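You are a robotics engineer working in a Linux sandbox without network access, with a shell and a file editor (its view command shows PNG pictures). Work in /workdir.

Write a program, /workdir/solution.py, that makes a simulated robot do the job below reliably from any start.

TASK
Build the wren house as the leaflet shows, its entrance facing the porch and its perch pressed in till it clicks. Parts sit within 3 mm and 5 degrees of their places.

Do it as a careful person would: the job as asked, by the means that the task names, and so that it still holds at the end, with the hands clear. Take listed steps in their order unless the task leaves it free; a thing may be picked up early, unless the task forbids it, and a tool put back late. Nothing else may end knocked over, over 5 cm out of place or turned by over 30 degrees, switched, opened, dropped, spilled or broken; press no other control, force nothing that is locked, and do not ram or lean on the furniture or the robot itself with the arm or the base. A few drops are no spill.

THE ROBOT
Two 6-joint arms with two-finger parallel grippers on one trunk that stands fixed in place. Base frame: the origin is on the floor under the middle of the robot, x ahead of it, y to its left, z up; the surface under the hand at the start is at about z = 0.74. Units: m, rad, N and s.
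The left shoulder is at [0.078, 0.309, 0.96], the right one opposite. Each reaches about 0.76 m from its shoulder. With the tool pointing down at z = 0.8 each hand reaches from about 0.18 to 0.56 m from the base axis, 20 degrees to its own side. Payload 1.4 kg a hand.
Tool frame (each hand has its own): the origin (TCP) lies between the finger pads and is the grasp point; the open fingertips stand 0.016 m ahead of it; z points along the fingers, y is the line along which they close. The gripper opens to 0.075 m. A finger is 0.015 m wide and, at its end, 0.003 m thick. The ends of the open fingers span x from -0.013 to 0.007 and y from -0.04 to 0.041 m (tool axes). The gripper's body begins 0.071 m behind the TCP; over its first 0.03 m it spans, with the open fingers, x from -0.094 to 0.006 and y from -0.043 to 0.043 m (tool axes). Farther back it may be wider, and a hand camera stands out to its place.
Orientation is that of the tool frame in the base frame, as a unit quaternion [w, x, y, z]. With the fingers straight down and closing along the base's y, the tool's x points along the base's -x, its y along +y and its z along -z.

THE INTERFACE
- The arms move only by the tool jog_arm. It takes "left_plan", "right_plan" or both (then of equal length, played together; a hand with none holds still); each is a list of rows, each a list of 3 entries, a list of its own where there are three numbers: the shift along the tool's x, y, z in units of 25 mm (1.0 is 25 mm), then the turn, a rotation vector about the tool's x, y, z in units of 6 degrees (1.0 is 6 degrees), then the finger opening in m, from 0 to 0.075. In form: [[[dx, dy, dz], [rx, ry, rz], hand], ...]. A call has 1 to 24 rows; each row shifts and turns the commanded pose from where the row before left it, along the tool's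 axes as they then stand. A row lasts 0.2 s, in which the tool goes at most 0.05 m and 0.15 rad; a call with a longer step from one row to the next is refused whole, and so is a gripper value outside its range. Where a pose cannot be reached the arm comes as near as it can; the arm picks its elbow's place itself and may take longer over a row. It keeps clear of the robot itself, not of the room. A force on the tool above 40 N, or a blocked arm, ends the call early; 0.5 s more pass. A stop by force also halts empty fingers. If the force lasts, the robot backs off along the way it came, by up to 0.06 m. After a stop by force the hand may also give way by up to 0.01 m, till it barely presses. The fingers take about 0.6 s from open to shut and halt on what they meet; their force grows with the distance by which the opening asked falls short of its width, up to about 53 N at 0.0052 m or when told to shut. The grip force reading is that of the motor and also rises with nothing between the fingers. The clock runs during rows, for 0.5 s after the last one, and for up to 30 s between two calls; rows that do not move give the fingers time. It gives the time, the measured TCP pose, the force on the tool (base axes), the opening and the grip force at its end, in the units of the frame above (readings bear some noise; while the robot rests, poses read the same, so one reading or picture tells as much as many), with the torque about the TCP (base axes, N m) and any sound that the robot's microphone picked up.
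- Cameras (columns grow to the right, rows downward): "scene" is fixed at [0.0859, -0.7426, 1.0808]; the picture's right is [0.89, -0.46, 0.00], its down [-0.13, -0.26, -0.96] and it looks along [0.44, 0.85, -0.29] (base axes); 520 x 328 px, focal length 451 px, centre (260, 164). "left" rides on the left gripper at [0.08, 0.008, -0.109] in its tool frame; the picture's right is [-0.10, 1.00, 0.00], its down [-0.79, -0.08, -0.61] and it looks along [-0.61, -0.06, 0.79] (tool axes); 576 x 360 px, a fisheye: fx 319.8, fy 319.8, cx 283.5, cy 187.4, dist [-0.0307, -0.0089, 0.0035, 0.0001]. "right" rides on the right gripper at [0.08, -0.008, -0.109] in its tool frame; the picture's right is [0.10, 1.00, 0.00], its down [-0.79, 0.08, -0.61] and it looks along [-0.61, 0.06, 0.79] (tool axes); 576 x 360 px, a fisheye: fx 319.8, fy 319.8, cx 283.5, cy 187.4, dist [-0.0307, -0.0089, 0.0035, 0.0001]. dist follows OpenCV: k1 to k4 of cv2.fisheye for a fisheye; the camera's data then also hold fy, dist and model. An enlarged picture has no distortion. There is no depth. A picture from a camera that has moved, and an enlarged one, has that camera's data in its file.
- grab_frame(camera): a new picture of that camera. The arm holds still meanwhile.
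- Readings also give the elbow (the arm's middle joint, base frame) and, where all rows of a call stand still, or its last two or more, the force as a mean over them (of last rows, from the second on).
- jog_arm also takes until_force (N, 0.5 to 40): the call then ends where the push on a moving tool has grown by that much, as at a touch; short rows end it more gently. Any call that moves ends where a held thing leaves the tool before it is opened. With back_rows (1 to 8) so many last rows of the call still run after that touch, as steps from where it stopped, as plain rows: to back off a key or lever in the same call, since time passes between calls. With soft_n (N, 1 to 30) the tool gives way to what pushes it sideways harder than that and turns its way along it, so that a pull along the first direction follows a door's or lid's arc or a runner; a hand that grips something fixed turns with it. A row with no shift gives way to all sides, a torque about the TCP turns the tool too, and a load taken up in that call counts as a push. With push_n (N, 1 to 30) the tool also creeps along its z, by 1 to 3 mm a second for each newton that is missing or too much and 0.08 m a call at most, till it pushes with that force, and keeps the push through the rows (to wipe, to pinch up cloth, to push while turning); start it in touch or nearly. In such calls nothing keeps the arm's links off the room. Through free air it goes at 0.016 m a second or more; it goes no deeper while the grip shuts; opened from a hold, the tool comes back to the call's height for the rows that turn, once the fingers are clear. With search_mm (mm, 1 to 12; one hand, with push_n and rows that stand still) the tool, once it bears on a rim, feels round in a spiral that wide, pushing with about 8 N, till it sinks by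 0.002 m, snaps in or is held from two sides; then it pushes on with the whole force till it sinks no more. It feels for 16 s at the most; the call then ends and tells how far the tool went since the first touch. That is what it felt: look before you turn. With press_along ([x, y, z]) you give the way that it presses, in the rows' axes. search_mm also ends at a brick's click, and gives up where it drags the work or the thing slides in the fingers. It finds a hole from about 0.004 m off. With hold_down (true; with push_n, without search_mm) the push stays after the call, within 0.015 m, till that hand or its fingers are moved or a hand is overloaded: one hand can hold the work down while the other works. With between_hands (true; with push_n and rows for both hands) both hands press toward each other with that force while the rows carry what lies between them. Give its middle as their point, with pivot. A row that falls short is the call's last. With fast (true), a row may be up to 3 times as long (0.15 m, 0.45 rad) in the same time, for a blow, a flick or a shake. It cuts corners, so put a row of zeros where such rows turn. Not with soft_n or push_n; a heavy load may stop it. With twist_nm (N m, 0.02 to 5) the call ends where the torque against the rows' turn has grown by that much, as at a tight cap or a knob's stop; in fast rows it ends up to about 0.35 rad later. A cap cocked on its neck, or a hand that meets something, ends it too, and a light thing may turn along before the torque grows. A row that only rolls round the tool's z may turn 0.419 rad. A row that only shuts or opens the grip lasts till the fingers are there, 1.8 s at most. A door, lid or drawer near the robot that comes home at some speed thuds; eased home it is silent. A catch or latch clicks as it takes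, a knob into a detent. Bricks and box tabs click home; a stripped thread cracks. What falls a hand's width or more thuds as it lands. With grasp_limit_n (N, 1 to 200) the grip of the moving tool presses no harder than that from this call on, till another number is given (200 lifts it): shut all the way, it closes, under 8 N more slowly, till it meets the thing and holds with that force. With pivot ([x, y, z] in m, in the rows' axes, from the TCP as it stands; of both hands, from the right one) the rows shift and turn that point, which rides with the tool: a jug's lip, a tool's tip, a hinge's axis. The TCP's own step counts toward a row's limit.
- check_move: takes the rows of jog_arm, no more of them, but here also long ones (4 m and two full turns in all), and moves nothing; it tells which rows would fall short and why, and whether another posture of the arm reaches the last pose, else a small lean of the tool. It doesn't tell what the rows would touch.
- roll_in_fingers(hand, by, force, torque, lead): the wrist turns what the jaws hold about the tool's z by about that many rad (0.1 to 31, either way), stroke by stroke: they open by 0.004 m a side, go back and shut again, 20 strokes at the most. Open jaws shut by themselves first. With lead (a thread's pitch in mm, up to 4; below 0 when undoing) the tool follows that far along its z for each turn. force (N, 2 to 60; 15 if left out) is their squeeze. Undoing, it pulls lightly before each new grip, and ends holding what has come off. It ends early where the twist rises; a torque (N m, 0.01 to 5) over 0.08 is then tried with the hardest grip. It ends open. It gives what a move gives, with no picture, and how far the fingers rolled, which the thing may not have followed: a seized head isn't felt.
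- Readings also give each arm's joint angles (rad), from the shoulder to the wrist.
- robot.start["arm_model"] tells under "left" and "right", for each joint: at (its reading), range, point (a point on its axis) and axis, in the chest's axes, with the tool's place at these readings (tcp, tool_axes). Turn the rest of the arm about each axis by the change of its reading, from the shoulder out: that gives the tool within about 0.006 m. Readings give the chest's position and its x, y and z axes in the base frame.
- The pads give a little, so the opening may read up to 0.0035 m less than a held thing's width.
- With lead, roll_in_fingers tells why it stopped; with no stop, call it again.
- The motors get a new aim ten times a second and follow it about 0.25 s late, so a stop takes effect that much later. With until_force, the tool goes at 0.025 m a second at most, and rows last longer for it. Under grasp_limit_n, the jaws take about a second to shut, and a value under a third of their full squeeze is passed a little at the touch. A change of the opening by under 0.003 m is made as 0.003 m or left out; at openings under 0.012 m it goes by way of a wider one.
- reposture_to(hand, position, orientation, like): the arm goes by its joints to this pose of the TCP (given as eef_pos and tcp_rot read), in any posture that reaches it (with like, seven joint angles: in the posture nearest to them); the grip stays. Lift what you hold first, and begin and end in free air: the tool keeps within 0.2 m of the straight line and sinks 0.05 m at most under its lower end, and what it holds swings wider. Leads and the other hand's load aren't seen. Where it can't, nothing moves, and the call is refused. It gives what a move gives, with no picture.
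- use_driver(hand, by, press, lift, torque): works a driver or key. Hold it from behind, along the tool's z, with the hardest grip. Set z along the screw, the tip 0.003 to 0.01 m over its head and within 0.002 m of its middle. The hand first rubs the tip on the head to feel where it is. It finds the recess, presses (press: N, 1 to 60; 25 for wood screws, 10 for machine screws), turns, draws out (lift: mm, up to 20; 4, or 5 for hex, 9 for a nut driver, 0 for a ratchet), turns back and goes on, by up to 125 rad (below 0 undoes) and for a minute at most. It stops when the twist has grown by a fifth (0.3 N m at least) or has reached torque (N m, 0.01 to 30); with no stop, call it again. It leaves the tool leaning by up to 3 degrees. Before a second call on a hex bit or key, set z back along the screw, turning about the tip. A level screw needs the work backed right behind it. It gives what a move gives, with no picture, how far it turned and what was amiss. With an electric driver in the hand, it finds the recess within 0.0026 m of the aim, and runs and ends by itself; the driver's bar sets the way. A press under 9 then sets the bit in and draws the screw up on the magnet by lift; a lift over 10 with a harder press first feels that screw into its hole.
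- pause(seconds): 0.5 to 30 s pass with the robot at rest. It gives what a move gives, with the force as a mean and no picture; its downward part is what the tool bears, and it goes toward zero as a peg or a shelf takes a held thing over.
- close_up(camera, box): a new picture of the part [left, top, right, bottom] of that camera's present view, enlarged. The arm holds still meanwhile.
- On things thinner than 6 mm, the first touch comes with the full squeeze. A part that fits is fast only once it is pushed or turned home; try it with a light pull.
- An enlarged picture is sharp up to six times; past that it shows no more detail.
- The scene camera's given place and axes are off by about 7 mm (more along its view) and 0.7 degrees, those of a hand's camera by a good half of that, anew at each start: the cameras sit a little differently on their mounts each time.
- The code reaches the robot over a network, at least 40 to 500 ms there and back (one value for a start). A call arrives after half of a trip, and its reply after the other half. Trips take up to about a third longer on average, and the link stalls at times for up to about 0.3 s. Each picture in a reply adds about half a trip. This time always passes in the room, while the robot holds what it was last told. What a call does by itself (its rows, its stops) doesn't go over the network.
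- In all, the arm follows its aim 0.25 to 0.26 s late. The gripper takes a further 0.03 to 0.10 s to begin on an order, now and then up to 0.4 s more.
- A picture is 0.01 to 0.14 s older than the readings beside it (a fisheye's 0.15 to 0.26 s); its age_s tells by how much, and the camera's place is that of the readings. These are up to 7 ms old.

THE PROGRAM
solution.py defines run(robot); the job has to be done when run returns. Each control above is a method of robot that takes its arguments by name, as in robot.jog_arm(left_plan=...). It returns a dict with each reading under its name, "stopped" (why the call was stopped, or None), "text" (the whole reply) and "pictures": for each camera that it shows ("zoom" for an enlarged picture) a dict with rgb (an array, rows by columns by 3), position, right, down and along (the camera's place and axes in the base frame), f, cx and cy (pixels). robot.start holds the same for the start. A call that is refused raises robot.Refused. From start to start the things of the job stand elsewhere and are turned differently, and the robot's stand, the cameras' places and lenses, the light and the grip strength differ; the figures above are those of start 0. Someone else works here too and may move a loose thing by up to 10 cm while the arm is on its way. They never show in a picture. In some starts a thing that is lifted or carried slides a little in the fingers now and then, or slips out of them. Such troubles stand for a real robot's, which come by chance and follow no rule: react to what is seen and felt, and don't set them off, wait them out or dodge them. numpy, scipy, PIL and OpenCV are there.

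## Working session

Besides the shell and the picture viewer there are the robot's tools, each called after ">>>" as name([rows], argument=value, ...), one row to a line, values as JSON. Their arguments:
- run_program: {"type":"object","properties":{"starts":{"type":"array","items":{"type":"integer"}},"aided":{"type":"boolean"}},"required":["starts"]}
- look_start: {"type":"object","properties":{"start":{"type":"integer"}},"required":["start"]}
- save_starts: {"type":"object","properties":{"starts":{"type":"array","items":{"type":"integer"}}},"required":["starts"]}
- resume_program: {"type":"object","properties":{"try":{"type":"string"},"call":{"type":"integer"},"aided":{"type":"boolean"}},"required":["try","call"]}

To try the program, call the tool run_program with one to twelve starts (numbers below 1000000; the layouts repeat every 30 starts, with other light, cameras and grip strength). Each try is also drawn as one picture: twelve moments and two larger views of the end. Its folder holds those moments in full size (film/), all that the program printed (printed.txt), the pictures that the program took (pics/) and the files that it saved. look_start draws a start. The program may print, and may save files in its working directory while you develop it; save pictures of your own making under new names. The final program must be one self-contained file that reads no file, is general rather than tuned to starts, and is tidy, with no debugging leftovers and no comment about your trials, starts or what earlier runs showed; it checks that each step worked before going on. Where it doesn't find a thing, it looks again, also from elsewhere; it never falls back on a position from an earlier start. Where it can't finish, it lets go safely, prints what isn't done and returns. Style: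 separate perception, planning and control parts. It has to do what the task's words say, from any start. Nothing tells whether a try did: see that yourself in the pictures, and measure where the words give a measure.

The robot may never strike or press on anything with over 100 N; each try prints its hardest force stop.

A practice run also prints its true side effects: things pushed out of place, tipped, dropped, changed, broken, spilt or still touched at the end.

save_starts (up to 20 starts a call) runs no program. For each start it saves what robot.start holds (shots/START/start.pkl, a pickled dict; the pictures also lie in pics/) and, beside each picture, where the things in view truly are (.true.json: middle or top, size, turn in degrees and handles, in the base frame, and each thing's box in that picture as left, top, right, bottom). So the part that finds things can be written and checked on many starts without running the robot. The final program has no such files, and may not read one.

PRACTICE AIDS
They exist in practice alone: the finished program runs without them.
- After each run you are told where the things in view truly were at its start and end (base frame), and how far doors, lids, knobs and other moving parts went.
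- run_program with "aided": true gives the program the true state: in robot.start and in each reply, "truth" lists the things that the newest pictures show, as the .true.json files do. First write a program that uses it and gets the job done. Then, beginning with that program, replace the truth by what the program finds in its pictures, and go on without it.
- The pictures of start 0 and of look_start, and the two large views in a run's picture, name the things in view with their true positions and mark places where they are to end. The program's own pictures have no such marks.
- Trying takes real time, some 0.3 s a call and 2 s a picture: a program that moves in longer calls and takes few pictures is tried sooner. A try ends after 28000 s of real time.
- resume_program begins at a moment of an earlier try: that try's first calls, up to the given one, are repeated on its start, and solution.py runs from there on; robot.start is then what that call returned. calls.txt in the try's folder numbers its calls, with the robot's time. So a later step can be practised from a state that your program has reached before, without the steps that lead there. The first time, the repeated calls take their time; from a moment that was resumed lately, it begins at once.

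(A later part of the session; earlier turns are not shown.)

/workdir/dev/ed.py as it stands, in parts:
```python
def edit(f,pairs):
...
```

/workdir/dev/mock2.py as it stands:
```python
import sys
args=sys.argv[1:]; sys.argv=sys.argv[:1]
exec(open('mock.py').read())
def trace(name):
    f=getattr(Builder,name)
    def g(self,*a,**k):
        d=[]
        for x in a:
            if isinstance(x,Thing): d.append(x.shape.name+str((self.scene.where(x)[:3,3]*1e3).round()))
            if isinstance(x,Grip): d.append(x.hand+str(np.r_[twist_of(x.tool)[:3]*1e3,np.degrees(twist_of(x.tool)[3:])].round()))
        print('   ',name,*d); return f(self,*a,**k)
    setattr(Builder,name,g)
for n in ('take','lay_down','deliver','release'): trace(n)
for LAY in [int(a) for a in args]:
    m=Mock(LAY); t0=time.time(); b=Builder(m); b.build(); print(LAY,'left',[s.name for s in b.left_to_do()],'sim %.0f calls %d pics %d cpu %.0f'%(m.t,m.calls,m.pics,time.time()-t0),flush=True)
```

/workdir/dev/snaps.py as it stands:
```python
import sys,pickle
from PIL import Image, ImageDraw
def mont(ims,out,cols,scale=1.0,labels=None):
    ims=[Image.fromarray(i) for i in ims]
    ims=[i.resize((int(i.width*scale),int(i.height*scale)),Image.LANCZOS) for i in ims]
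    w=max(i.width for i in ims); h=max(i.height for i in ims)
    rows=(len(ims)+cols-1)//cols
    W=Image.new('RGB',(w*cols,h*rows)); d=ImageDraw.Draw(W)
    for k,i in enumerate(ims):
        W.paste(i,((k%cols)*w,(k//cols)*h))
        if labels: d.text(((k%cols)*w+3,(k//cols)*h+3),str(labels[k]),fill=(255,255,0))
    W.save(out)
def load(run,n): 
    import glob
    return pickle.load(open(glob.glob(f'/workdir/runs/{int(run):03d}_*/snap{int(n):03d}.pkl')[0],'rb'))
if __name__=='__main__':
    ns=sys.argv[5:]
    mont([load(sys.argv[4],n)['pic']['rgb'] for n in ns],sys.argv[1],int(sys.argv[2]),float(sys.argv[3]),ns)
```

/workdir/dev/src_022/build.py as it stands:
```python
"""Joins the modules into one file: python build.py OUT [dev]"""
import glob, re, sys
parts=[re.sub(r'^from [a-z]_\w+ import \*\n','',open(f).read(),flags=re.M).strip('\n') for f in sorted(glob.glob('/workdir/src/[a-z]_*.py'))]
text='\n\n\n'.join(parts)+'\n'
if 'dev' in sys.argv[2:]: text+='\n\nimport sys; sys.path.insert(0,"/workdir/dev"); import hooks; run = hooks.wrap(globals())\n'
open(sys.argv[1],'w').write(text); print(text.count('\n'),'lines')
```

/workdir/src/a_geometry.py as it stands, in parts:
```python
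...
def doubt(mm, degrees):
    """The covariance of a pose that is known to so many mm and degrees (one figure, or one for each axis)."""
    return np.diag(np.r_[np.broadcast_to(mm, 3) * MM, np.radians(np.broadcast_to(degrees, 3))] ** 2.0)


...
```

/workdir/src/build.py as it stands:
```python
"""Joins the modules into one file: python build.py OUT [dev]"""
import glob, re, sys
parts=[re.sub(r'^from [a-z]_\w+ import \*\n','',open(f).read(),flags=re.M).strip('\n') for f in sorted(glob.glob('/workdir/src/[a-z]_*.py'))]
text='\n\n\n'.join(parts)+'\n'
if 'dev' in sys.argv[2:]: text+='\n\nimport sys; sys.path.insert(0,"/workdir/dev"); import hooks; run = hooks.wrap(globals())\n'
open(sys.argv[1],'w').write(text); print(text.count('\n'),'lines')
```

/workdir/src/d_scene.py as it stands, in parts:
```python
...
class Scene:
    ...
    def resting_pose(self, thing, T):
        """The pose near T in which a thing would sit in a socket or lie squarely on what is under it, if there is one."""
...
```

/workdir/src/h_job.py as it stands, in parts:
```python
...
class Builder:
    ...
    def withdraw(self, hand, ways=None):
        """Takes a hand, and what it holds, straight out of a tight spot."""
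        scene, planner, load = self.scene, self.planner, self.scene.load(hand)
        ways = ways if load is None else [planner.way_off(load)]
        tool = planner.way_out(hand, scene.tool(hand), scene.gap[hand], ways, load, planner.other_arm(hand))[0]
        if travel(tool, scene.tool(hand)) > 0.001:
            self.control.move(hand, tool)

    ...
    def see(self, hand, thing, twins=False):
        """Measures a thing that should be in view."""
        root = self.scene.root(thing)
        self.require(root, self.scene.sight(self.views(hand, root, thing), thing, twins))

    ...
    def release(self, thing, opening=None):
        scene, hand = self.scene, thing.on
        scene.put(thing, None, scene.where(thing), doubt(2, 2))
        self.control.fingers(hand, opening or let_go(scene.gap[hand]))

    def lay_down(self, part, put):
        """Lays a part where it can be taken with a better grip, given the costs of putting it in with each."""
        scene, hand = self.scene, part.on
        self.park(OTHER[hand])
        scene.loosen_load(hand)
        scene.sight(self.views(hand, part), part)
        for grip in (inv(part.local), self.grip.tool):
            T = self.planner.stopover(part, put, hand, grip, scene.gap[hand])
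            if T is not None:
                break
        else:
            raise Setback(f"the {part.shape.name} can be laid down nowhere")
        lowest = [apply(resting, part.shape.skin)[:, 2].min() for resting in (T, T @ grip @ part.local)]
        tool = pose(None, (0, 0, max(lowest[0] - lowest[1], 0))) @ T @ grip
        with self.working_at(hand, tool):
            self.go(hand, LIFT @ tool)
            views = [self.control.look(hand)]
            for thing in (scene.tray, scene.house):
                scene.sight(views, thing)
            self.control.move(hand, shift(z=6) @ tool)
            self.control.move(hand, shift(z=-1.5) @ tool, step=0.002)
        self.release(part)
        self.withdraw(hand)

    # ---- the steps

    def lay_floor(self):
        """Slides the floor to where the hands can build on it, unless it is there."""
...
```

```bash
cd /workdir/src; sed -n 104,165p d_scene.py; cat c_vision.py
```

```text
            view.tool = self.tool(view.hand, view.q)
            view.camera = view.tool @ self.mounts[view.hand]

    def find_fingers(self, view):
        """Measures how a camera sits on its hand from a picture of the open fingers; tells whether that worked."""
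        group, given = [(view.fingers, SAME)], inv(self.mounts[view.hand])
        view.camera, view.tool = SAME, None
        fit = Fit([view], group, align_by_colour(view, group, given, 5.5), doubt(8, 0.4), reach=24, prior=given)
        if fit.share > 0.75:
            self.mounts[view.hand] = inv(fit.pose)
        return fit.share > 0.75

    # ---- the things

    def where(self, thing):
        if thing.on is None or thing.local is None:
            return thing.local
        frame = self.tool(thing.on) if thing.held else self.where(thing.on)
        return None if frame is None else frame @ thing.local

    def load(self, hand):
        return next((thing for thing in self.things if thing.on == hand), None)

    def root(self, thing):
        return thing.on if isinstance(thing.on, Thing) else thing

    def group(self, thing):
        return [(thing.shape, SAME)] + [(other.shape, other.local) for other in self.things if other.on is thing]

    def bodies(self, *but):
        """(shape, pose) of all things whose place is known, but for these and what is on them."""
        found = [(thing.shape, self.where(thing)) for thing in self.things
                 if not any(other is thing or other is thing.on for other in but if other is not None)]
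        return [(shape, T) for shape, T in found if T is not None]

    def put(self, thing, on, T, covariance):
        """Gives a thing a new pose T in the base frame and forgets how it was tied to other estimates."""
        thing.on, thing.local, thing.missing = on, SAME, False
        thing.local = inv(self.where(thing)) @ T
        self.covariance[thing.rows] = 0
        self.covariance[:, thing.rows] = 0
        self.covariance[np.ix_(thing.rows, thing.rows)] = covariance

    def attach(self, part, place):
        part.on, part.local = self.house, place

    def lose(self, thing):
        if thing.local is not None:
            self.put(thing, None, self.where(thing), doubt(50, 30))
        thing.missing = True

    def drop(self, thing):
        """A thing has fallen out of a hand; till it is found it is taken to lie straight below."""
        T = self.where(thing)
        fall = apply(T, thing.shape.skin)[:, 2].min() - self.support(T[:3, 3]) * MM
        self.put(thing, None, pose(None, (0, 0, -max(fall, 0))) @ T, doubt(50, 30))
        thing.missing = True

    def grasp(self, thing, hand, grip):
        """The fingers have shut on a thing, with the tool near the pose grip in its frame, and squared it between them."""
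        off = twist_of(inv(self.tool(hand)) @ self.where(thing) @ grip) * [1, 0, 1, 0, 1, 0]
        self.put(thing, hand, self.tool(hand) @ twist(off) @ inv(grip), np.zeros((6, 6)))
from b_parts import *

# ======================================================================================================================
# Perception: finding the models in pictures
# ======================================================================================================================

# Colours, as lines with a width in the plane (log R/G, log B/G), once the bench top has been balanced to BENCH_HUE
BENCH_HUE = np.array([-0.17, -0.19])
HUES = {"orange": ((0.45, -0.36), (0.74, -0.80), 0.085), "red": ((0.80, -0.07), (1.40, -0.30), 0.13),
        "cream": ((0.03, -0.17), (0.14, -0.33), 0.06), "teal": ((-0.50, -0.02), (-1.30, -0.05), 0.10),
        "wood": ((0.22, -0.36), (0.50, -0.78), 0.065), "grey": ((0.0, 0.03), (0.15, -0.11), 0.06)}


def hue_of(rgb):
    logs = np.log(rgb + 6.0)
    return logs[..., [0, 2]] - logs[..., 1:2]


def colour_cast(pictures):
    """How far the colour of the green bench top lies off its usual one in these pictures."""
    rgb = np.vstack([cv2.blur(p["rgb"].astype(np.float32), (3, 3))[::2, ::2].reshape(-1, 3) for p in pictures])
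    hue = hue_of(rgb[rgb.max(1) > 45])
    a, b = hue.T
    green = (a < -0.03) & (a > -0.45) & (a + b < -0.24) & (a + b > -0.48)
    return np.median(hue[green], axis=0) - BENCH_HUE if green.sum() > 500 else np.zeros(2)


def camera_of(picture):
    axes = np.array([picture["right"], picture["down"], picture["along"]]).T
    return pose(Rotation.from_matrix(axes).as_matrix(), picture["position"])


class View:
    """One picture of a hand's camera, taken at the joint angles q with the fingers gap apart.

    camera and tool are the poses of these two in the base frame, as far as they are known.
    """

    def __init__(self, picture, cast, hand, q, gap):
        self.rgb = picture["rgb"].astype(np.float32)
        self.size = np.array(self.rgb.shape[1::-1])
        self.f = np.array([picture["f"], picture.get("fy", picture["f"])], float)
        self.dist = picture["dist"] if picture.get("model") == "fisheye" else None
        self.centre = np.array([picture["cx"], picture["cy"]], float) - 0.5
        self.hue = hue_of(cv2.GaussianBlur(self.rgb, (0, 0), 0.8)) - np.float32(cast)
        self.hand, self.q, self.fingers = hand, q, hand_shape(round(gap, 4))
        self.camera, self.tool, self._maps = SAME, None, {}

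    def own_hand(self):
        return [] if self.tool is None else [(self.fingers, self.tool)]

    def _bend(self, angle):
        k, a2 = self.dist, angle * angle
        return angle * (1 + a2 * (k[0] + a2 * (k[1] + a2 * (k[2] + a2 * k[3]))))

    def project(self, P):
        """The pixels of points given in the camera's frame."""
        if self.dist is None:
            return P[..., :2] / np.maximum(P[..., 2:], 1e-3) * self.f + self.centre
        r = np.hypot(P[..., 0], P[..., 1]) + 1e-9
        return P[..., :2] * (self._bend(np.minimum(np.arctan2(r, P[..., 2]), 1.5)) / r)[..., None] * self.f + self.centre

    def rays(self, pixels):
        m = (np.asarray(pixels, float) - self.centre) / self.f
        if self.dist is None:
            return unit(np.c_[m, np.ones(len(m))])
        r = np.linalg.norm(m, axis=1, keepdims=True) + 1e-12
        angle = r.copy()
        for _ in range(6):
            angle += r - self._bend(angle)
        return np.c_[m / r * np.sin(angle), np.cos(angle)]

    def inside(self, pixels, margin=3):
        return ((pixels > margin) & (pixels < self.size - 1 - margin)).all(-1)

    def likeness(self, colour):
        """For each pixel, from 0 to 1, how well it has that colour."""
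        if colour not in self._maps:
            a, b, width = HUES[colour]
            d = np.subtract(b, a, dtype=np.float32)
            u, v = self.hue[..., 0] - np.float32(a[0]), self.hue[..., 1] - np.float32(a[1])
            s = np.clip((u * d[0] + v * d[1]) / (d @ d), 0, 1)
            self._maps[colour] = np.exp(-((u - s * d[0]) ** 2 + (v - s * d[1]) ** 2) / np.float32(2 * width ** 2))
        return self._maps[colour]

    def covered(self, bodies):
        """A picture that is 1 where these bodies, a list of (shape, pose), appear."""
        rows, columns = np.mgrid[0.5:self.size[1]:2, 0.5:self.size[0]:2]
        if "rays" not in self._maps:
            self._maps["rays"] = self.rays(np.c_[columns.ravel(), rows.ravel()])
        mask = hidden(2 * self._maps["rays"], placed(bodies, inv(self.camera)), 0).reshape(rows.shape).astype(np.float32)
        return cv2.dilate(cv2.resize(mask, self.rgb.shape[1::-1], interpolation=cv2.INTER_NEAREST), np.ones((5, 5)))

    def filling(self, shape, T, masked):
        """How much of where a shape at T would appear has its colour, outside of a mask."""
        inside = cv2.erode(self.covered([(shape, T)]), np.ones((7, 7))) * (1 - self.covered(self.own_hand()))
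        return (inside * (self.likeness(shape.main_colour) > 0.3) * (1 - masked)).sum() / (inside.sum() + 1)

    def shows(self, points, bodies):
        """Which of these points lie well inside the picture, and behind none of the bodies."""
        P = apply(inv(self.camera), points)
        return self.inside(self.project(P), 20) & ~hidden(P, placed(bodies + self.own_hand(), inv(self.camera)))


def sample(image, pixels):
    return cv2.remap(image, pixels.astype(np.float32), None, cv2.INTER_LINEAR, borderMode=cv2.BORDER_REPLICATE)


def hidden(P, bodies, slack=0.0008):
    """Which of the points P lie behind one of the bodies, all in the camera's frame."""
    reach = np.linalg.norm(P, axis=1)
    rays = P / reach[:, None]
    out = np.zeros(len(P), bool)
    for shape, T in bodies:
        middle = apply(T, shape.middle)
        near = np.flatnonzero(~out & (middle @ middle - (rays @ middle) ** 2 < shape.radius ** 2))
        if not len(near):
            continue
        eye, local = -T[:3, 3] @ T[:3, :3], rays[near] @ T[:3, :3]
        for planes in shape.solids:
            rate = local @ planes[:, :3].T
            rate[np.abs(rate) < 1e-9] = 1e-9
            t = -(planes[:, :3] @ eye + planes[:, 3]) / rate
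            enter = np.where(rate < 0, t, 0.0).max(1)
            leave = np.minimum(np.where(rate > 0, t, np.inf).min(1), reach[near])
            out[near[leave - enter > slack]] = True
    return out


def placed(group, T):
    return [(shape, T @ S) for shape, S in group]


class Outline:
    """The edge points of a group, a list of (shape, pose), that a view should show when the group stands at T."""

    def __init__(self, view, group, T, others=(), whole=False):
        self.view, self.to_camera = view, inv(view.camera)
        T = self.to_camera @ T
        bodies, rows = placed(group, T), []
        for (shape, S), (_, W) in zip(group, bodies):
            sight = unit(-W[:3, 3] @ W[:3, :3] - shape.points)
            f1, f2 = (shape.n1 * sight).sum(1), (shape.n2 * sight).sum(1)
            front, back = np.maximum(f1, f2), np.minimum(f1, f2)
            crease = (shape.kind == SHARP) & (back > 0)
            keep = np.where(shape.kind == RIM, f1 > 0.25, (front > 0) & ((back <= 0) | (crease & (back > 0.1))))
            outward = np.where(shape.kind[:, None] == RIM, shape.n2, shape.n1 + shape.n2)
            rows.append(np.c_[apply(S, shape.points), shape.along @ S[:3, :3].T, outward @ S[:3, :3].T,
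                              shape.kind, crease, shape.colour][keep])
        rows = np.vstack(rows)
        P = apply(T, rows[:, :3])
        keep = (P[:, 2] > 0.02) & (whole | view.inside(view.project(P)))
        keep[keep] = ~hidden(P[keep], bodies + placed([*others, *([] if whole else view.own_hand())], self.to_camera))
        rays = unit(P) @ T[:3, :3]
        across = np.cross(rays, rows[:, 3:6])
        keep &= np.linalg.norm(across, axis=1) > 0.2
        rows, P, across = rows[keep], P[keep], unit(across[keep])
        self.points, self.pixels = rows[:, :3], view.project(P)
        self.across = across * np.where((across * rows[:, 6:9]).sum(1) < 0, -1, 1)[:, None]
        step, out = (view.project(P + 1e-4 * v @ T[:3, :3].T) - self.pixels for v in (rows[:, 3:6], self.across))
        normal = unit(step[:, ::-1] * [1, -1] + 1e-12)
        self.normal = normal * np.where((out * normal).sum(1) < 0, -1, 1)[:, None]
        self.per_mm = view.f[0] * MM / np.linalg.norm(P, axis=1)
        self.rim, self.crease, self.colour = rows[:, 9] == RIM, rows[:, 10] > 0, rows[:, 11].astype(int)

    def __len__(self):
        return len(self.points)

    def likeness(self, pixels, rows=slice(None)):
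        """How well the pixels, a row of them for each point, have that point's colour."""
        out = np.zeros(pixels.shape[:2], np.float32)
        for colour in np.unique(self.colour[rows]):
            mine = self.colour[rows] == colour
            out[mine] = sample(self.view.likeness(COLOURS[colour]), pixels[mine])
        return out

    def silhouette(self, count):
        """The indices of about so many points on the outer contour."""
        rows = np.flatnonzero(~self.crease & ~self.rim)
        return rows[::max(1, len(rows) // count)]

    def find_edges(self, reach):
        """Finds, across each point, the three likeliest edges: their offsets in pixels and their merits."""
        pad = 7
        s = np.arange(-2 * reach - pad, 2 * reach + pad + 1) * 0.5
        line = self.pixels[:, None] + s[None, :, None] * self.normal[:, None]
        side = self.normal[:, None, ::-1] * [1, -1]
        rgb = sum(sample(self.view.rgb, line + k * side) for k in (-1.0, 0.0, 1.0)) / 3
        slope = np.linalg.norm(gaussian_filter1d(rgb, 1.4, axis=1, order=1), axis=2) * 2
        strength = slope / (gaussian_filter1d(rgb.max(2), 6, axis=1) + 25)
        self.lit = rgb[:, len(s) // 2 - 4].max(1) > 32
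        like = self.likeness(line)
        inner = np.maximum(np.roll(like, 4, 1), np.roll(like, 7, 1))
        outer = np.minimum(np.roll(like, -4, 1), np.roll(like, -7, 1))
        fits = np.where(self.crease[:, None], 0.6 * np.minimum(inner, outer),
                        inner * np.where(self.rim[:, None], 1.0, 1 - 0.75 * outer))
        merit = fits * strength / (strength + 0.04) * (strength > 0.012)
        before, after = np.roll(slope, 1, 1), np.roll(slope, -1, 1)
        merit[(slope < before) | (slope <= after) | ~self.view.inside(line, 1)] = 0
        merit[:, :pad] = merit[:, -pad:] = 0
        offsets = s + 0.25 * (before - after) / np.minimum(before - 2 * slope + after, -1e-6)
        best = np.argsort(-merit, axis=1)[:, :3]
        self.merit = np.take_along_axis(merit, best, 1)
        self.offsets = np.where(self.merit > 0.02, np.take_along_axis(offsets, best, 1), 1e3)

    def match(self, T, scale):
        """Misses against the best edges, in units of their scatter, and their weights; their slopes by a twist of T
        and by the usual swelling of a contour in a picture."""
        T = self.to_camera @ T
        P = apply(T, self.points)
        pixels = self.view.project(P)
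        scatter = np.maximum(scale, np.hypot(0.9, 0.3 * self.per_mm))[:, None]
        slopes = np.stack([((self.view.project(P + 1e-5 * axis) - pixels) * self.normal).sum(1) / 1e-5
                           for axis in T[:3, :3].T], 1) / scatter
        misses = (self.offsets - ((pixels - self.pixels) * self.normal).sum(1)[:, None]) / scatter
        weights = self.merit / (1 + misses ** 2) ** 2
        pick = np.argmax(weights, 1)[:, None]
        swelling = ~self.crease * np.hypot(0.35, 0.15 * self.per_mm) / scatter[:, 0]
        return (np.take_along_axis(misses, pick, 1)[:, 0], np.take_along_axis(weights, pick, 1)[:, 0],
                np.c_[slopes, np.cross(self.points, slopes), swelling])

    def promise(self):
        """About the information that a fit of this outline would give."""
        J = np.c_[self.across / MM, np.cross(self.points, self.across) / MM, 0.25 * ~self.crease]
        return without_swelling(J.T * np.where(self.crease, 0.2, 1.0) @ J)[:6, :6]


def without_swelling(normal):
    """Takes the unknown swelling, the seventh unknown, out of normal equations."""
    return normal - np.outer(normal[:, 6], normal[6]) / (normal[6, 6] + 1)


class Fit:
    """The pose near a guess at which the edges of a group lie best on those in the views.

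    share is the part of its visible contour that was found, and count the number of points; information and pull
    are the curvature and the slope of the evidence there, by a twist of the pose.
    """

    TRUST = 0.4

    def __init__(self, views, group, guess, covariance, others=(), reach=14, prior=None):
        prior, stiffness = guess if prior is None else prior, np.linalg.inv(covariance)
        self.pose, self.outlines, self.count, self.share = guess, [], 0, 0.0
        self.information, self.pull = np.zeros((6, 6)), np.zeros(6)
        for reach in [r for r in (24, 14, 7) if r <= reach] + [4, 3]:
            self.outlines = [o for o in (Outline(view, group, self.pose, others) for view in views) if len(o)]
            if not self.outlines:
                return
            for outline in self.outlines:
                outline.find_edges(reach)
            for scale in np.geomspace(0.7, 0.3, 4) * reach:
                self._weigh(scale)
                strain = stiffness @ twist_of(inv(prior) @ self.pose)
                self.pose = self.pose @ twist(np.linalg.solve(self.information + stiffness, self.pull - strain))
        miss, weight = self._weigh(0)
        found = (np.abs(miss) < 1.3) & (weight > 0.03)
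        contour = np.concatenate([~o.crease for o in self.outlines]) & (found | np.concatenate([o.lit for o in self.outlines]))
        self.count, self.share = int(found[contour].sum()), float(found[contour].sum() / max(1, contour.sum()))

    def _weigh(self, scale):
        miss, weight, J = (np.concatenate(x) for x in zip(*(o.match(self.pose, scale) for o in self.outlines)))
        normal = without_swelling(J.T * weight * self.TRUST @ np.c_[J, miss])
        self.information, self.pull = normal[:6, :6], normal[:6, 7]
        return miss, weight

    @property
    def merit(self):
        """Grows with the points found and falls with those missed."""
        return self.count * (1 - 1.5 * (1 / max(self.share, 0.01) - 1))


def align_by_colour(view, group, T, degrees, others=()):
    """Turns a group about the camera, by up to so many degrees, till its contour has its colour just inside."""
    outline = Outline(view, group, T, others)
    rows = outline.silhouette(250)
    if len(rows) < 20:
        return T
    rays = unit(apply(outline.to_camera @ T, outline.points[rows]))
    middle = unit(rays.mean(0))
    u = unit(np.cross(middle, [0, 1, 0]))
    grid = np.radians(np.linspace(-degrees, degrees, 29))
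    turns = np.array([a * u + b * np.cross(middle, u) for a in grid for b in grid])
    pixels = view.project(rays[:, None] + np.cross(turns[None], rays[:, None]))
    depth = (grid[1] - grid[0]) * view.f[0] * outline.normal[rows, None]
    score = sum(outline.likeness(pixels - k * depth, rows) - outline.likeness(pixels + k * depth, rows) for k in (0.8, 1.6))
    score = (score * view.inside(pixels)).mean(0) - 0.1 * (turns ** 2).sum(1) / grid[-1] ** 2
    return view.camera @ pose(rot(turns[np.argmax(score)])) @ outline.to_camera @ T


def coloured_spots(view, colour, height, step, masked):
    """The cells of a level grid at that height which the view shows in this colour, outside of a mask."""
    mask = (view.likeness(colour) > 0.45) & (masked + view.covered(view.own_hand()) == 0)
    rows, columns = np.nonzero(cv2.dilate(cv2.erode(mask.astype(np.uint8), np.ones((5, 5))), np.ones((13, 13))))
    rays = view.rays(np.c_[columns, rows]) @ view.camera[:3, :3].T
    reach = (height - view.camera[2, 3]) / np.minimum(rays[:, 2], -1e-6)
    spots = (view.camera[:3, 3] + reach[:, None] * rays)[(reach > 0) & (reach < 0.62)]
    spots = spots[(spots[:, 0] > 0.13) & (spots[:, 0] < 0.9) & (np.abs(spots[:, 1]) < 0.7), :2]
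    return np.unique(np.round(spots / step), axis=0) * step


def guess_poses(views, group, rest, spots, headings, step, count, known):
    """The likeliest poses of a group that lies as rest does, with rest's origin at one of the spots.

    A pose is judged by the colours just inside and just outside of its contour, but where the known bodies are.
    """
    open_parts = [1 - view.covered(known + view.own_hand()) for view in views]
    tiles = np.floor(spots / max(0.13, 12 * step))
    rated = []
    for tile in np.unique(tiles, axis=0):
        mine = np.c_[spots, np.zeros(len(spots))][(tiles == tile).all(1)]
        middle = mine.mean(0)
        for heading in headings:
            T = pose(None, middle) @ turn("z", heading) @ rest
            score = np.zeros(len(mine))
            for view, open_part in zip(views, open_parts):
                outline = Outline(view, group, T, whole=True)
                rows = outline.silhouette(45)
                if len(rows) < 10:
                    continue
                moves = (mine - middle) @ outline.to_camera[:3, :3].T
                inner, outer = (view.project(apply(outline.to_camera @ T, outline.points[rows] + k * step *
                                                   outline.across[rows])[:, None] + moves) for k in (-1.1, 1.1))
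                seen = view.inside(inner) * view.inside(outer) * sample(open_part, inner) * sample(open_part, outer)
                score += (seen * (outline.likeness(inner, rows) - outline.likeness(outer, rows) - 0.25)).mean(0)
            rated += [(score[k], pose(None, mine[k] - middle) @ T) for k in np.argsort(-score)[:2]]
    best = []
    for score, T in sorted(rated, key=lambda row: -row[0]):
        if score > 0.06 and len(best) < count and all(max(apart(T, other)[0] * MM / step / 3, apart(T, other)[1] / 25) > 1
                                                      for other in best):
            best.append(T)
    return best
```

```bash
cd /workdir/dev; cat ed.py; python - <<'E'
from ed import edit
edit('h_job.py',[("""        self.release(part)
        self.withdraw(hand)

    # ---- the steps""","""        self.release(part)
        scene.put(part, None, scene.resting_pose(part, T), doubt(3, 3))
        self.withdraw(hand)
        self.see(hand, part)

    # ---- the steps""")])
E
python mock2.py 9 | tail -12; python mock2.py 27 | tail -12
```

```text
def edit(f,pairs):
    f='/workdir/src/'+f; s=open(f).read()
    for a,b in pairs:
        if isinstance(a,tuple):
            assert s.count(a[0])==1,(f,a[0],s.count(a[0]))
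            i=s.index(a[0]); j=s.index(a[1],i) if a[1] else len(s); s=s[:i]+b+s[j:]
        else:
            assert s.count(a)==1,(f,a,s.count(a)); s=s.replace(a,b)
    open(f,'w').write(s)
    release roof panel[347. -39. 859.]
    take ridge beam[ 238. -269.  749.] right[  -0.   -2.   26. -121.  121.   13.]
    deliver ridge beam[ 237. -269.  830.]
    release ridge beam[305. -41. 881.]
    take perch[ 339. -420.  755.] right[-17.   0.  12.   0. 180.   0.]
    deliver perch[ 340. -419.  776.]
    lay_down perch[ 340. -419.  776.]
    release perch[ 353. -408.  752.]
    take perch[ 354. -407.  755.] right[-24.   0.  11. 171.  -0.  57.]
    deliver perch[ 354. -407.  777.]
    release perch[ 303. -103.  794.]
9 left [] sim 444 calls 236 pics 100 cpu 23
    release roof panel[362.  73. 862.]
    take ridge beam[ 353. -316.  749.] right[  -0.   20.   26. -113.  113.   25.]
    deliver ridge beam[ 353. -315.  779.]
    release ridge beam[384.  36. 883.]
    take perch[ 396. -372.  755.] right[ -7.   0.  12.   0. 180.   0.]
    deliver perch[ 396. -373.  792.]
    lay_down perch[ 396. -373.  792.]
    release perch[ 354. -133.  744.]
    take perch[ 354. -135.  746.] left[-22.   0.  12. 175.  -0.  40.]
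    deliver perch[ 354. -135.  821.]
    release perch[438.  62. 799.]
27 left [] sim 455 calls 245 pics 97 cpu 21
```

```bash
cd /workdir/src; python build.py ../solution.py dev; cd ..; python -m pyflakes solution.py 2>&1 | head; cat dev/s.py; ls dev/KEEP; df -h /workdir | tail -1; du -sh /workdir
```

```text
2393 lines
python3.13: No module named pyflakes
"""python s.py RUN [level]: short digest of the logs of a run."""
import sys,glob,re
lv=int(sys.argv[2]) if len(sys.argv)>2 else 0
for d in sorted(glob.glob('/workdir/runs/'+sys.argv[1]+'*')):
    L=[re.sub(' +',' ',l.strip()).replace('[ ','[').replace(' ]',']').replace('-0.]','0]').replace('-0. ','0 ').replace('. ',' ') for l in open(d+'/log.txt')]
    out=[]; tries=0
    for l in L:
        if l.startswith('=> depth'):
            tries+=1
            if lv: out.append('\n  '+l)
        elif l.startswith('=> placed'):
            v=[abs(float(x)) for x in l[l.index('[')+1:-1].split()]
            out.append(('\n  '+l) if lv else ' %s%s(%.1f,%.1f)'%(l.split()[2][:3],'' if tries==1 else 'x%d'%tries,max(v[:3]),max(v[3:]))); tries=0
        elif l.startswith('!!'): out.append('\n  '+last+' '+l+'\n  ')
        elif 'Error' in l: out.append('\n  '+l)
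        elif 'LAY_DOWN' in l: out.append(' laydown')
        elif 'heard' in l and l[0]!='l' or 'heard' in l and 'snap' not in l: out.append(' <'+l[l.index('heard')+7:]+'>')
        elif lv>1 and l.startswith('v') and not 'rack' in l: out.append('\n    '+l)
        elif lv and re.search('INSERT|WATCH|CHECK|PRESS|TAKE',l): out.append('\n '+l[:40])
        if re.match(r'[\d.]+ #',l): last=' '.join(l.split()[:3])
    print(d.split('/')[-1],''.join(out).rstrip(),'|',last)
dev/KEEP
/dev/vda        252G  5.0G   77G   7% /
2.6G	/workdir
```

>>> run_program(starts=[135,152,134,128])

```text
start 135: the program ran to its end; ended at 430 s after 297 calls; force stops 0; side effects: none; picture: runs/024_start135/film.png
truly, at the start (base frame, m): wren house floor middle [0.469, 0.113, 0.749], turned 74.0 degrees; plain gable middle [0.498, 0.351, 0.828], turned -92.0 degrees; entrance gable middle [0.428, 0.353, 0.828], turned -92.0 degrees; wren house wall middle [0.353, 0.356, 0.803], turned -92.0 degrees; roof panel middle [0.419, -0.149, 0.759], turned -8.0 degrees; wren house wall middle [0.283, 0.358, 0.803], turned -92.0 degrees; roof panel middle [0.461, -0.315, 0.759], turned 89.0 degrees; ridge beam middle [0.268, -0.15, 0.758], turned -169.0 degrees; perch middle [0.288, -0.301, 0.755], turned 52.0 degrees; slotted wall board middle [0.388, 0.354, 0.752], turned -92.0 degrees; roof parts board middle [0.376, -0.249, 0.751], turned -84.0 degrees
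truly, at the end (base frame, m): wren house floor middle [0.408, 0.091, 0.749], turned 45.0 degrees; plain gable middle [0.362, 0.137, 0.821], turned 44.0 degrees; entrance gable middle [0.432, 0.067, 0.821], turned 45.0 degrees; roof panel middle [0.434, 0.138, 0.868], turned 45.0 degrees; wren house wall middle [0.362, 0.067, 0.796], turned 134.0 degrees; roof panel middle [0.361, 0.066, 0.868], turned -135.0 degrees; ridge beam middle [0.397, 0.102, 0.892], turned -135.0 degrees; perch middle [0.445, 0.053, 0.794], turned -135.0 degrees; slotted wall board middle [0.388, 0.354, 0.752], turned -92.0 degrees; roof parts board middle [0.376, -0.249, 0.751], turned -84.0 degrees

start 152: the program ran to its end; ended at 487 s after 290 calls; force stops 0; side effects: wren perch is still touched; picture: runs/024_start152/film.png
truly, at the start (base frame, m): wren house floor middle [0.368, 0.057, 0.749], turned 31.0 degrees; plain gable middle [0.448, 0.349, 0.828], turned -82.0 degrees; entrance gable middle [0.379, 0.34, 0.828], turned -82.0 degrees; wren house wall middle [0.305, 0.329, 0.803], turned -82.0 degrees; roof panel middle [0.374, -0.161, 0.759], turned 82.0 degrees; wren house wall middle [0.235, 0.319, 0.803], turned -82.0 degrees; roof panel middle [0.409, -0.286, 0.759], turned -106.0 degrees; ridge beam middle [0.244, -0.185, 0.758], turned -1.0 degrees; perch middle [0.237, -0.3, 0.776], turned 89.0 degrees; roof parts board middle [0.343, -0.222, 0.751], turned -91.0 degrees; slotted wall board middle [0.339, 0.334, 0.752], turned -82.0 degrees; wren house leaflet middle [0.652, -0.03, 0.873], turned -78.0 degrees
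truly, at the end (base frame, m): wren house floor middle [0.375, 0.049, 0.749], turned 29.0 degrees; plain gable middle [0.344, 0.105, 0.821], turned 29.0 degrees; entrance gable middle [0.393, 0.019, 0.821], turned 29.0 degrees; wren house wall middle [0.325, 0.037, 0.796], turned -61.0 degrees; roof panel middle [0.413, 0.087, 0.868], turned 29.0 degrees; wren house wall middle [0.412, 0.086, 0.796], turned -61.0 degrees; roof panel middle [0.324, 0.037, 0.868], turned -151.0 degrees; ridge beam middle [0.369, 0.062, 0.892], turned 30.0 degrees; perch middle [0.242, -0.41, 0.988], turned 15.0 degrees; slotted wall board middle [0.339, 0.334, 0.752], turned -82.0 degrees; roof parts board middle [0.343, -0.222, 0.751], turned -91.0 degrees
the perch has slid in the fingers
the perch can be laid down nowhere
the perch can be laid down nowhere
the perch can be laid down nowhere
the perch can be laid down nowhere
the perch can be laid down nowhere
the perch can be laid down nowhere
the perch can be laid down nowhere
the perch can be laid down nowhere
the perch can be laid down nowhere
the perch can be laid down nowhere
the perch can be laid down nowhere
the perch can be laid down nowhere
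the perch can be laid down nowhere
the perch can be laid down nowhere
the perch can be laid down nowhere
the perch can be laid down nowhere
the perch can be laid down nowhere
the perch can be laid down nowhere
the perch can be laid down nowhere
the perch can be laid down nowhere
the perch can be laid down nowhere
the perch can be laid down nowhere
Not in place: perch. Last setback: the perch can be laid down nowhere.
the perch can be laid down nowhere

start 134: the program ran to its end; ended at 502 s after 324 calls; force stops 0; side effects: none; picture: runs/024_start134/film.png
truly, at the start (base frame, m): wren house floor middle [0.475, 0.04, 0.749], turned -149.0 degrees; plain gable middle [0.547, 0.347, 0.828], turned -90.0 degrees; entrance gable middle [0.477, 0.347, 0.828], turned -90.0 degrees; wren house wall middle [0.402, 0.347, 0.803], turned -90.0 degrees; roof panel middle [0.483, -0.153, 0.759], turned -86.0 degrees; wren house wall middle [0.332, 0.347, 0.803], turned -90.0 degrees; roof panel middle [0.474, -0.307, 0.759], turned 79.0 degrees; ridge beam middle [0.354, -0.19, 0.758], turned -2.0 degrees; perch middle [0.423, -0.229, 0.755], turned 53.0 degrees; roof parts board middle [0.452, -0.23, 0.751], turned -92.0 degrees; slotted wall board middle [0.437, 0.347, 0.752], turned -90.0 degrees
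truly, at the end (base frame, m): wren house floor middle [0.401, 0.091, 0.749], turned 43.0 degrees; plain gable middle [0.358, 0.138, 0.821], turned 43.0 degrees; entrance gable middle [0.425, 0.066, 0.821], turned 44.0 degrees; wren house wall middle [0.428, 0.136, 0.796], turned 133.0 degrees; roof panel middle [0.429, 0.137, 0.868], turned 43.0 degrees; wren house wall middle [0.355, 0.067, 0.796], turned 133.0 degrees; roof panel middle [0.354, 0.067, 0.868], turned -137.0 degrees; ridge beam middle [0.391, 0.102, 0.892], turned 43.0 degrees; perch middle [0.438, 0.052, 0.794], turned -137.0 degrees; slotted wall board middle [0.437, 0.347, 0.752], turned -90.0 degrees; roof parts board middle [0.452, -0.23, 0.751], turned -92.0 degrees

start 128: the program ran to its end; ended at 432 s after 343 calls; force stops 0; side effects: none; picture: runs/024_start128/film.png
truly, at the start (base frame, m): wren house floor middle [0.439, 0.061, 0.749], turned -158.0 degrees; plain gable middle [0.552, 0.29, 0.828], turned -90.0 degrees; entrance gable middle [0.482, 0.29, 0.828], turned -90.0 degrees; wren house wall middle [0.407, 0.29, 0.803], turned -90.0 degrees; roof panel middle [0.48, -0.215, 0.759], turned 17.0 degrees; wren house wall middle [0.337, 0.29, 0.803], turned -90.0 degrees; roof panel middle [0.485, -0.365, 0.759], turned -96.0 degrees; ridge beam middle [0.341, -0.254, 0.758], turned -6.0 degrees; perch middle [0.376, -0.351, 0.755], turned 5.0 degrees; roof parts board middle [0.436, -0.299, 0.751], turned -96.0 degrees; slotted wall board middle [0.442, 0.29, 0.752], turned -90.0 degrees; green leaf cabochon middle [0.425, -0.356, 0.552], turned -6.0 degrees
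truly, at the end (base frame, m): wren house floor middle [0.351, -0.036, 0.749], turned 14.0 degrees; plain gable middle [0.335, 0.027, 0.821], turned -166.0 degrees; entrance gable middle [0.36, -0.07, 0.821], turned 15.0 degrees; wren house wall middle [0.395, -0.009, 0.796], turned -76.0 degrees; roof panel middle [0.397, -0.009, 0.868], turned 14.0 degrees; wren house wall middle [0.299, -0.034, 0.796], turned -76.0 degrees; roof panel middle [0.298, -0.034, 0.868], turned -166.0 degrees; ridge beam middle [0.348, -0.022, 0.892], turned 14.0 degrees; perch middle [0.364, -0.088, 0.794], turned -165.0 degrees; roof parts board middle [0.436, -0.299, 0.751], turned -96.0 degrees; slotted wall board middle [0.442, 0.29, 0.752], turned -90.0 degrees
```

```bash
cd /workdir/dev; python s.py 024 | cut -c1-260 | uniq -f2 | head -30; grep -n "FETCH perch" ../runs/024_start152/log.txt; awk '/FETCH perch/{f=1} f' ../runs/024_start152/log.txt | head -90 | cut -c1-200
```

```text
024_start128  plax2(0.6,0.3) wal(0.3,0.2) walx4(0.5,0.1) ent(0.1,0.1) roo(1.1,0.1) roo(1.4,0.4) rid(0.8,0.1) <snap> perx4(5.8,0.5) | 423.4 #342 WITHDRAW
024_start134  pla(0.7,0.3) wal(0.2,0.2) wal(0.6,0.1) entx4(0.6,0.2) roo(0.8,0.6) roo(1.8,0.1) rid(0.4,0.2) <snap> perx4(5.1,0.7) | 492.1 #322 WITHDRAW
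024_start135  pla(0.8,0.2) wal(0.9,0.4) wal(0.6,0.1) ent(0.5,0.3) roo(0.7,0.6) roo(1.5,0.2) rid(0.6,0.5) laydown <snap> per(8.8,1.5) | 421.6 #296 WITHDRAW
024_start152  pla(0.5,0.2) wal(0.3,0.2) wal(0.5,0.2) ent(0.4,0.3) roox2(0.7,0.7) roo(0.9,0.3) rid(0.4,0.3)
  422.8 #239 PRESS !! the perch has slid in the fingers
   laydown
  457.3 #266 LAY_DOWN !! the perch can be laid down nowhere
   laydown
  461.0 #268 LAY_DOWN !! the perch can be laid down nowhere
   laydown
  461.0 #269 LAY_DOWN !! the perch can be laid down nowhere
   laydown
  461.0 #270 LAY_DOWN !! the perch can be laid down nowhere
   laydown
  461.0 #271 LAY_DOWN !! the perch can be laid down nowhere
   laydown
  461.0 #272 LAY_DOWN !! the perch can be laid down nowhere
   laydown
  461.0 #273 LAY_DOWN !! the perch can be laid down nowhere
   laydown
  461.0 #274 LAY_DOWN !! the perch can be laid down nowhere
   laydown
  461.0 #275 LAY_DOWN !! the perch can be laid down nowhere
   laydown
  461.0 #276 LAY_DOWN !! the perch can be laid down nowhere
   laydown
  461.0 #277 LAY_DOWN !! the perch can be laid down nowhere
   laydown
  461.0 #278 LAY_DOWN !! the perch can be laid down nowhere
   laydown
381: 387.9 #220 FETCH perch
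 387.9 #220 FETCH perch
 387.9 #220 TAKE perch grip[ -25.7   -2.5    9.4 -149.4    9.6  -72.9]
       l p[ 245.1  409.2 1009.2] lag[-0.1 -0.7 -4.1 -0.6 -0.   0.2] F[1.6 0.7 1.1] gap 59.3   
       r p[ 331.3 -101.  1066. ] lag[-0.5  0.3  0.  -0.   0.  -0.1] F[-0.5 -0.1 -0.4] gap 26.1   
       r p[ 258.1 -240.9  824.2] lag[-0.5 -1.6  0.8  0.5 -0.2 -0.3] F[ 0.   0.  -0.4] gap 26.1   
         v075r sight perch ok 1.00/49 [-1.6  1.4 -2.4 -2.4  0.1  0.3] s10
       r p[ 238.3 -302.   790.2] lag[-0.7  1.1  1.8  0.  -0.2 -0.2] F[-0.8  0.  -0.5] gap 26.1   
         v076r sight perch ok 0.92/96 [ 0.   0.5  0.3  0.4 -0.   0. ] s0
       r p[ 237.8 -309.   788.8] lag[ 0.4 -0.6 -0.4 -0.3  0.1 -0. ] F[-0.4  1.   0.3] gap 26.1   
       r p[ 237.8 -309.4  788.9] lag[ 0.3 -0.1 -0.3  0.   0.   0.1] F[-0.2  0.4 -0.1] gap 10.5   
 404.2 #228 WITHDRAW right
       r p[ 238.3 -309.7  865.4] lag[-0.2  0.2 -0.5 -0.  -0.   0.1] F[ 0.1 -0.1 -1.1] gap 10.5   
 406.7 #229 DELIVER perch
       r p[411.9 -20.5 801.6] lag[-2.3 -1.6 -0.  -0.1 -0.2 -0.2] F[-1.1 -0.6  0.9] gap 10.5   
         v077r sight floor ok 0.93/250 [ 1.  -0.1 -0.3 -0.4 -0.1 -0.2] s5
         v078r sight floor ok 0.96/105 [-0.1 -0.1 -0.1 -0.  -0.   0.1] s1
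         v078r sight perch ok 0.89/64 [-0.9  0.2 -0.8 -0.   0.5  0. ] s1
 412.1 #232 WATCH left perch
       l p[ 244.3  409.3 1009.3] lag[ 0.6  0.1 -0.   0.   0.  -0.1] F[ 1.3 -0.1  0.7] gap 74.9   
       l p[483.8   3.1 938.3] lag[ 0.8 -0.2 -1.1  0.   0.3  0.2] F[-2.4  2.  -0.7] gap 74.9   
         v079l sight floor ok 0.75/472 [0.4 1.1 0.2 0.2 0.2 0.4] s15
         v080l sight floor ok 0.80/242 [ 0.4 -0.1 -0.  -0.   0.  -0.2] s3
         v080l sight perch ok 0.89/65 [-0.7  0.1 -0.6 -0.   0.4  0.1] s0
         v081r sight floor ok 0.90/246 [-0.3  0.1 -0.1 -0.1  0.  -0.1] s2
         v082r sight floor ok 0.92/101 [-0.2 -0.1 -0.  -0.  -0.   0.1] s1
         v082r sight perch ok 0.85/63 [ 0.3 -0.1  0.3 -0.  -0.4 -0.2] s2
       r p[405.7  -7.1 804.2] lag[ 0.6  0.3  1.2 -0.2 -0.   0. ] F[ 2.2 -0.4 -0.6] gap 10.5   
 422.8 #239 PRESS  
         v083l sight floor ok 0.75/413 [-0.2  0.2  0.   0.   0.1  0.3] s7
         v084l sight floor ok 0.79/213 [ 0.  -0.2 -0.  -0.   0.  -0.1] s2
         v084l sight perch FAIL 0.70/31  
         v085r sight floor ok 0.90/250 [ 0.3  0.8  0.5 -0.  -0.1 -0.1] s9
         v086r sight floor ok 0.96/115 [-0.1 -0.1  0.  -0.  -0.   0.1] s0
         v086r sight perch ok 0.60/44 [ 0.1  0.  -0.1 -0.   0.  -0. ] s0
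       l p[480.8   1.1 935.8] lag[-1.3  1.5  2.9 -0.4 -0.1 -0.4] F[ 1.  -0.5 -0.2] gap 0.0   
       l p[314.  153.3 804.9] lag[ 1.2 -0.3  0.9  0.2 -0.1 -0.1] F[ 0.8  0.4 -0.3] gap 0.0   
         v087l sight floor ok 0.84/309 [-0.2 -0.5 -0.8  0.1 -0.1  0. ] s4
       l p[326.9 136.2 805.1] lag[-0.7  0.  -1.1 -0.2 -0.3 -0.1] F[-2.7  2.4 -0.5] gap 0.0   
       l p[327.5 134.7 804. ] lag[-0.8  1.9 -1.  -0.4  0.1 -0.2] F[-3.1  3.2  0.8] gap 0.0   
         v088r sight floor ok 0.66/176 [ 0.5 -3.1 -0.1 -0.   0.  -0.6] s12
         v089r sight floor ok 0.90/96 [-0.  -0.4 -0.  -0.  -0.   0. ] s1
         v089r sight perch FAIL 0.71/37  
       r p[408.2  -8.5 806.4] lag[ 0.7  2.7 -1.4  0.   0.1 -0.6] F[-0.6  0.3  0.2] gap 10.5   
       r p[404.6  -9.8 801.8] lag[-1.5 -2.1  1.4  0.   0.   0.1] F[ 3.2  0.6 -1.2] gap 10.5   
       r p[406.   -9.2 805.1] lag[ 0.6  0.2 -0.5 -0.  -0.  -0.1] F[ 0.1 -0.4 -0.4] gap 10.5   
       r p[405.7  -6.8 805.2] lag[-0.1  1.2 -1.1  0.1 -0.1 -0.3] F[ 1.6 -2.  -0.7] gap 10.5   
       l p[329.4 133.1 804.8] lag[-0.5 -2.3  0.6  0.3 -0.   0.3] F[-6.5 11.1  1.2] gap 0.0   
       r p[403.2  -4.4 805. ] lag[ 2.1 -1.   2.7  0.   0.3  0.2] F[  6.3 -10.7   0.3] gap 10.5   
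         v090r sight floor ok 0.75/193 [-1.7  1.5  0.2 -0.  -0.1  0.1] s2
         v091r sight floor ok 0.88/84 [-0.2 -0.  -0.  -0.  -0.   0. ] s0
         v091r sight perch ok 0.60/35 [ 0.2  0.  -0.4 -0.   0.2  0. ] s0
   => depth 1.9 of 9 offsets [-7.1 -2.7 -0.7]
       l p[326.8 133.4 803.7] lag[ 1.6  2.3  0.4 -0.2  0.2 -0.2] F[-0.1  1.4  0.1] gap 0.0   
       r p[404.8  -4.3 805.6] lag[-0.4  1.  -0.3 -0.  -0.2 -0.3] F[ 0.6 -1.3  0.2] gap 10.5   
       r p[403.6 -10.8 805.1] lag[ 1.5 -0.7  0.9  0.1  0.2  0.2] F[-1.5  0.   0.6] gap 10.5   
         v092l sight floor ok 0.73/258 [ 2.2 -4.   0.2  0.  -0.1 -0.2] s3
       l p[329.9 129.8 805.9] lag[ 1.3 -1.1 -0.  -0.1  0.1 -0.2] F[-3.6  2.7 -0.4] gap 0.0   
       l p[331.1 128.9 803.7] lag[ 0.   1.4  0.2 -0.3  0.1 -0.6] F[0.  2.7 0.3] gap 0.0   
         v093r sight floor ok 0.81/208 [-0.  -2.3 -0.4 -0.   0.1 -0.3] s5
         v094r sight floor ok 0.81/77 [-0.1 -0.2 -0.  -0.  -0.  -0.1] s0
         v094r sight perch ok 0.76/63 [ 0.3  2.1 -6.7 -0.1 16.9  5.3] s32
!! the perch has slid in the fingers
 453.1 #264 WITHDRAW left
       l p[333.6 148.5 828.8] lag[-1.1 -6.   0.6  1.5 -0.   1. ] F[-0.3 -0.2 -0.9] gap 0.0   
 456.0 #265 WITHDRAW right
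       r p[410.5 -22.2 804.9] lag[-0.5 -0.1 -0.5  0.1  0.1 -0.2] F[ 1.6 -0.1 -0.2] gap 10.5   
 457.3 #266 DELIVER perch
 457.3 #266 LAY_DOWN perch 
       l p[ 246.3  411.3 1004.5] lag[-1.3  1.2  0.5  0.8 -0.2 -0.2] F[ 0.2 -0.9 -0.6] gap 0.0   
         v095r sight perch ok 0.84/54 [-0.4 -0.  -0.5 -0.   0.7  0.1] s0
!! the perch can be laid down nowhere
 461.0 #268 WITHDRAW left
 461.0 #268 WITHDRAW right
 461.0 #268 DELIVER perch
 461.0 #268 LAY_DOWN perch 
         v096r sight perch ok 0.78/51 [-0.1  0.1 -0.4  0.   0.4  0.1] s0
!! the perch can be laid down nowhere
 461.0 #269 WITHDRAW left
 461.0 #269 WITHDRAW right
 461.0 #269 DELIVER perch
 461.0 #269 LAY_DOWN perch 
         v097r sight perch ok 0.73/48 [-0.1  0.2 -0.6  0.   0.4  0.1] s0
!! the perch can be laid down nowhere
 461.0 #270 WITHDRAW left
 461.0 #270 WITHDRAW right
 461.0 #270 DELIVER perch
 461.0 #270 LAY_DOWN perch 
         v098r sight perch ok 0.80/51 [ 0.1  0.1 -0.5  0.   0.8  0.2] s0
!! the perch can be laid down nowhere
 461.0 #271 WITHDRAW left
```

```bash
cd /workdir/dev; cat m.py; python m.py 024_start152 3 78 82 86 89 91 94 80 84 88
```

```text
"""python m.py RUN_DIR_PREFIX cols n n n ...  -> /tmp/m.png"""
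import sys,glob,cv2,numpy as np
from snaps import mont
d=glob.glob('/workdir/runs/'+sys.argv[1]+'*')[0]
ns=sys.argv[3:]
ims=[cv2.imread('%s/v/%03d.jpg'%(d,int(n)))[...,::-1] for n in ns]
ims=[cv2.resize(i,None,fx=min(1,480/i.shape[0]),fy=min(1,480/i.shape[0]),interpolation=cv2.INTER_AREA) for i in ims]
mont(ims,'/tmp/m.png',int(sys.argv[2]),1.0,ns)
```

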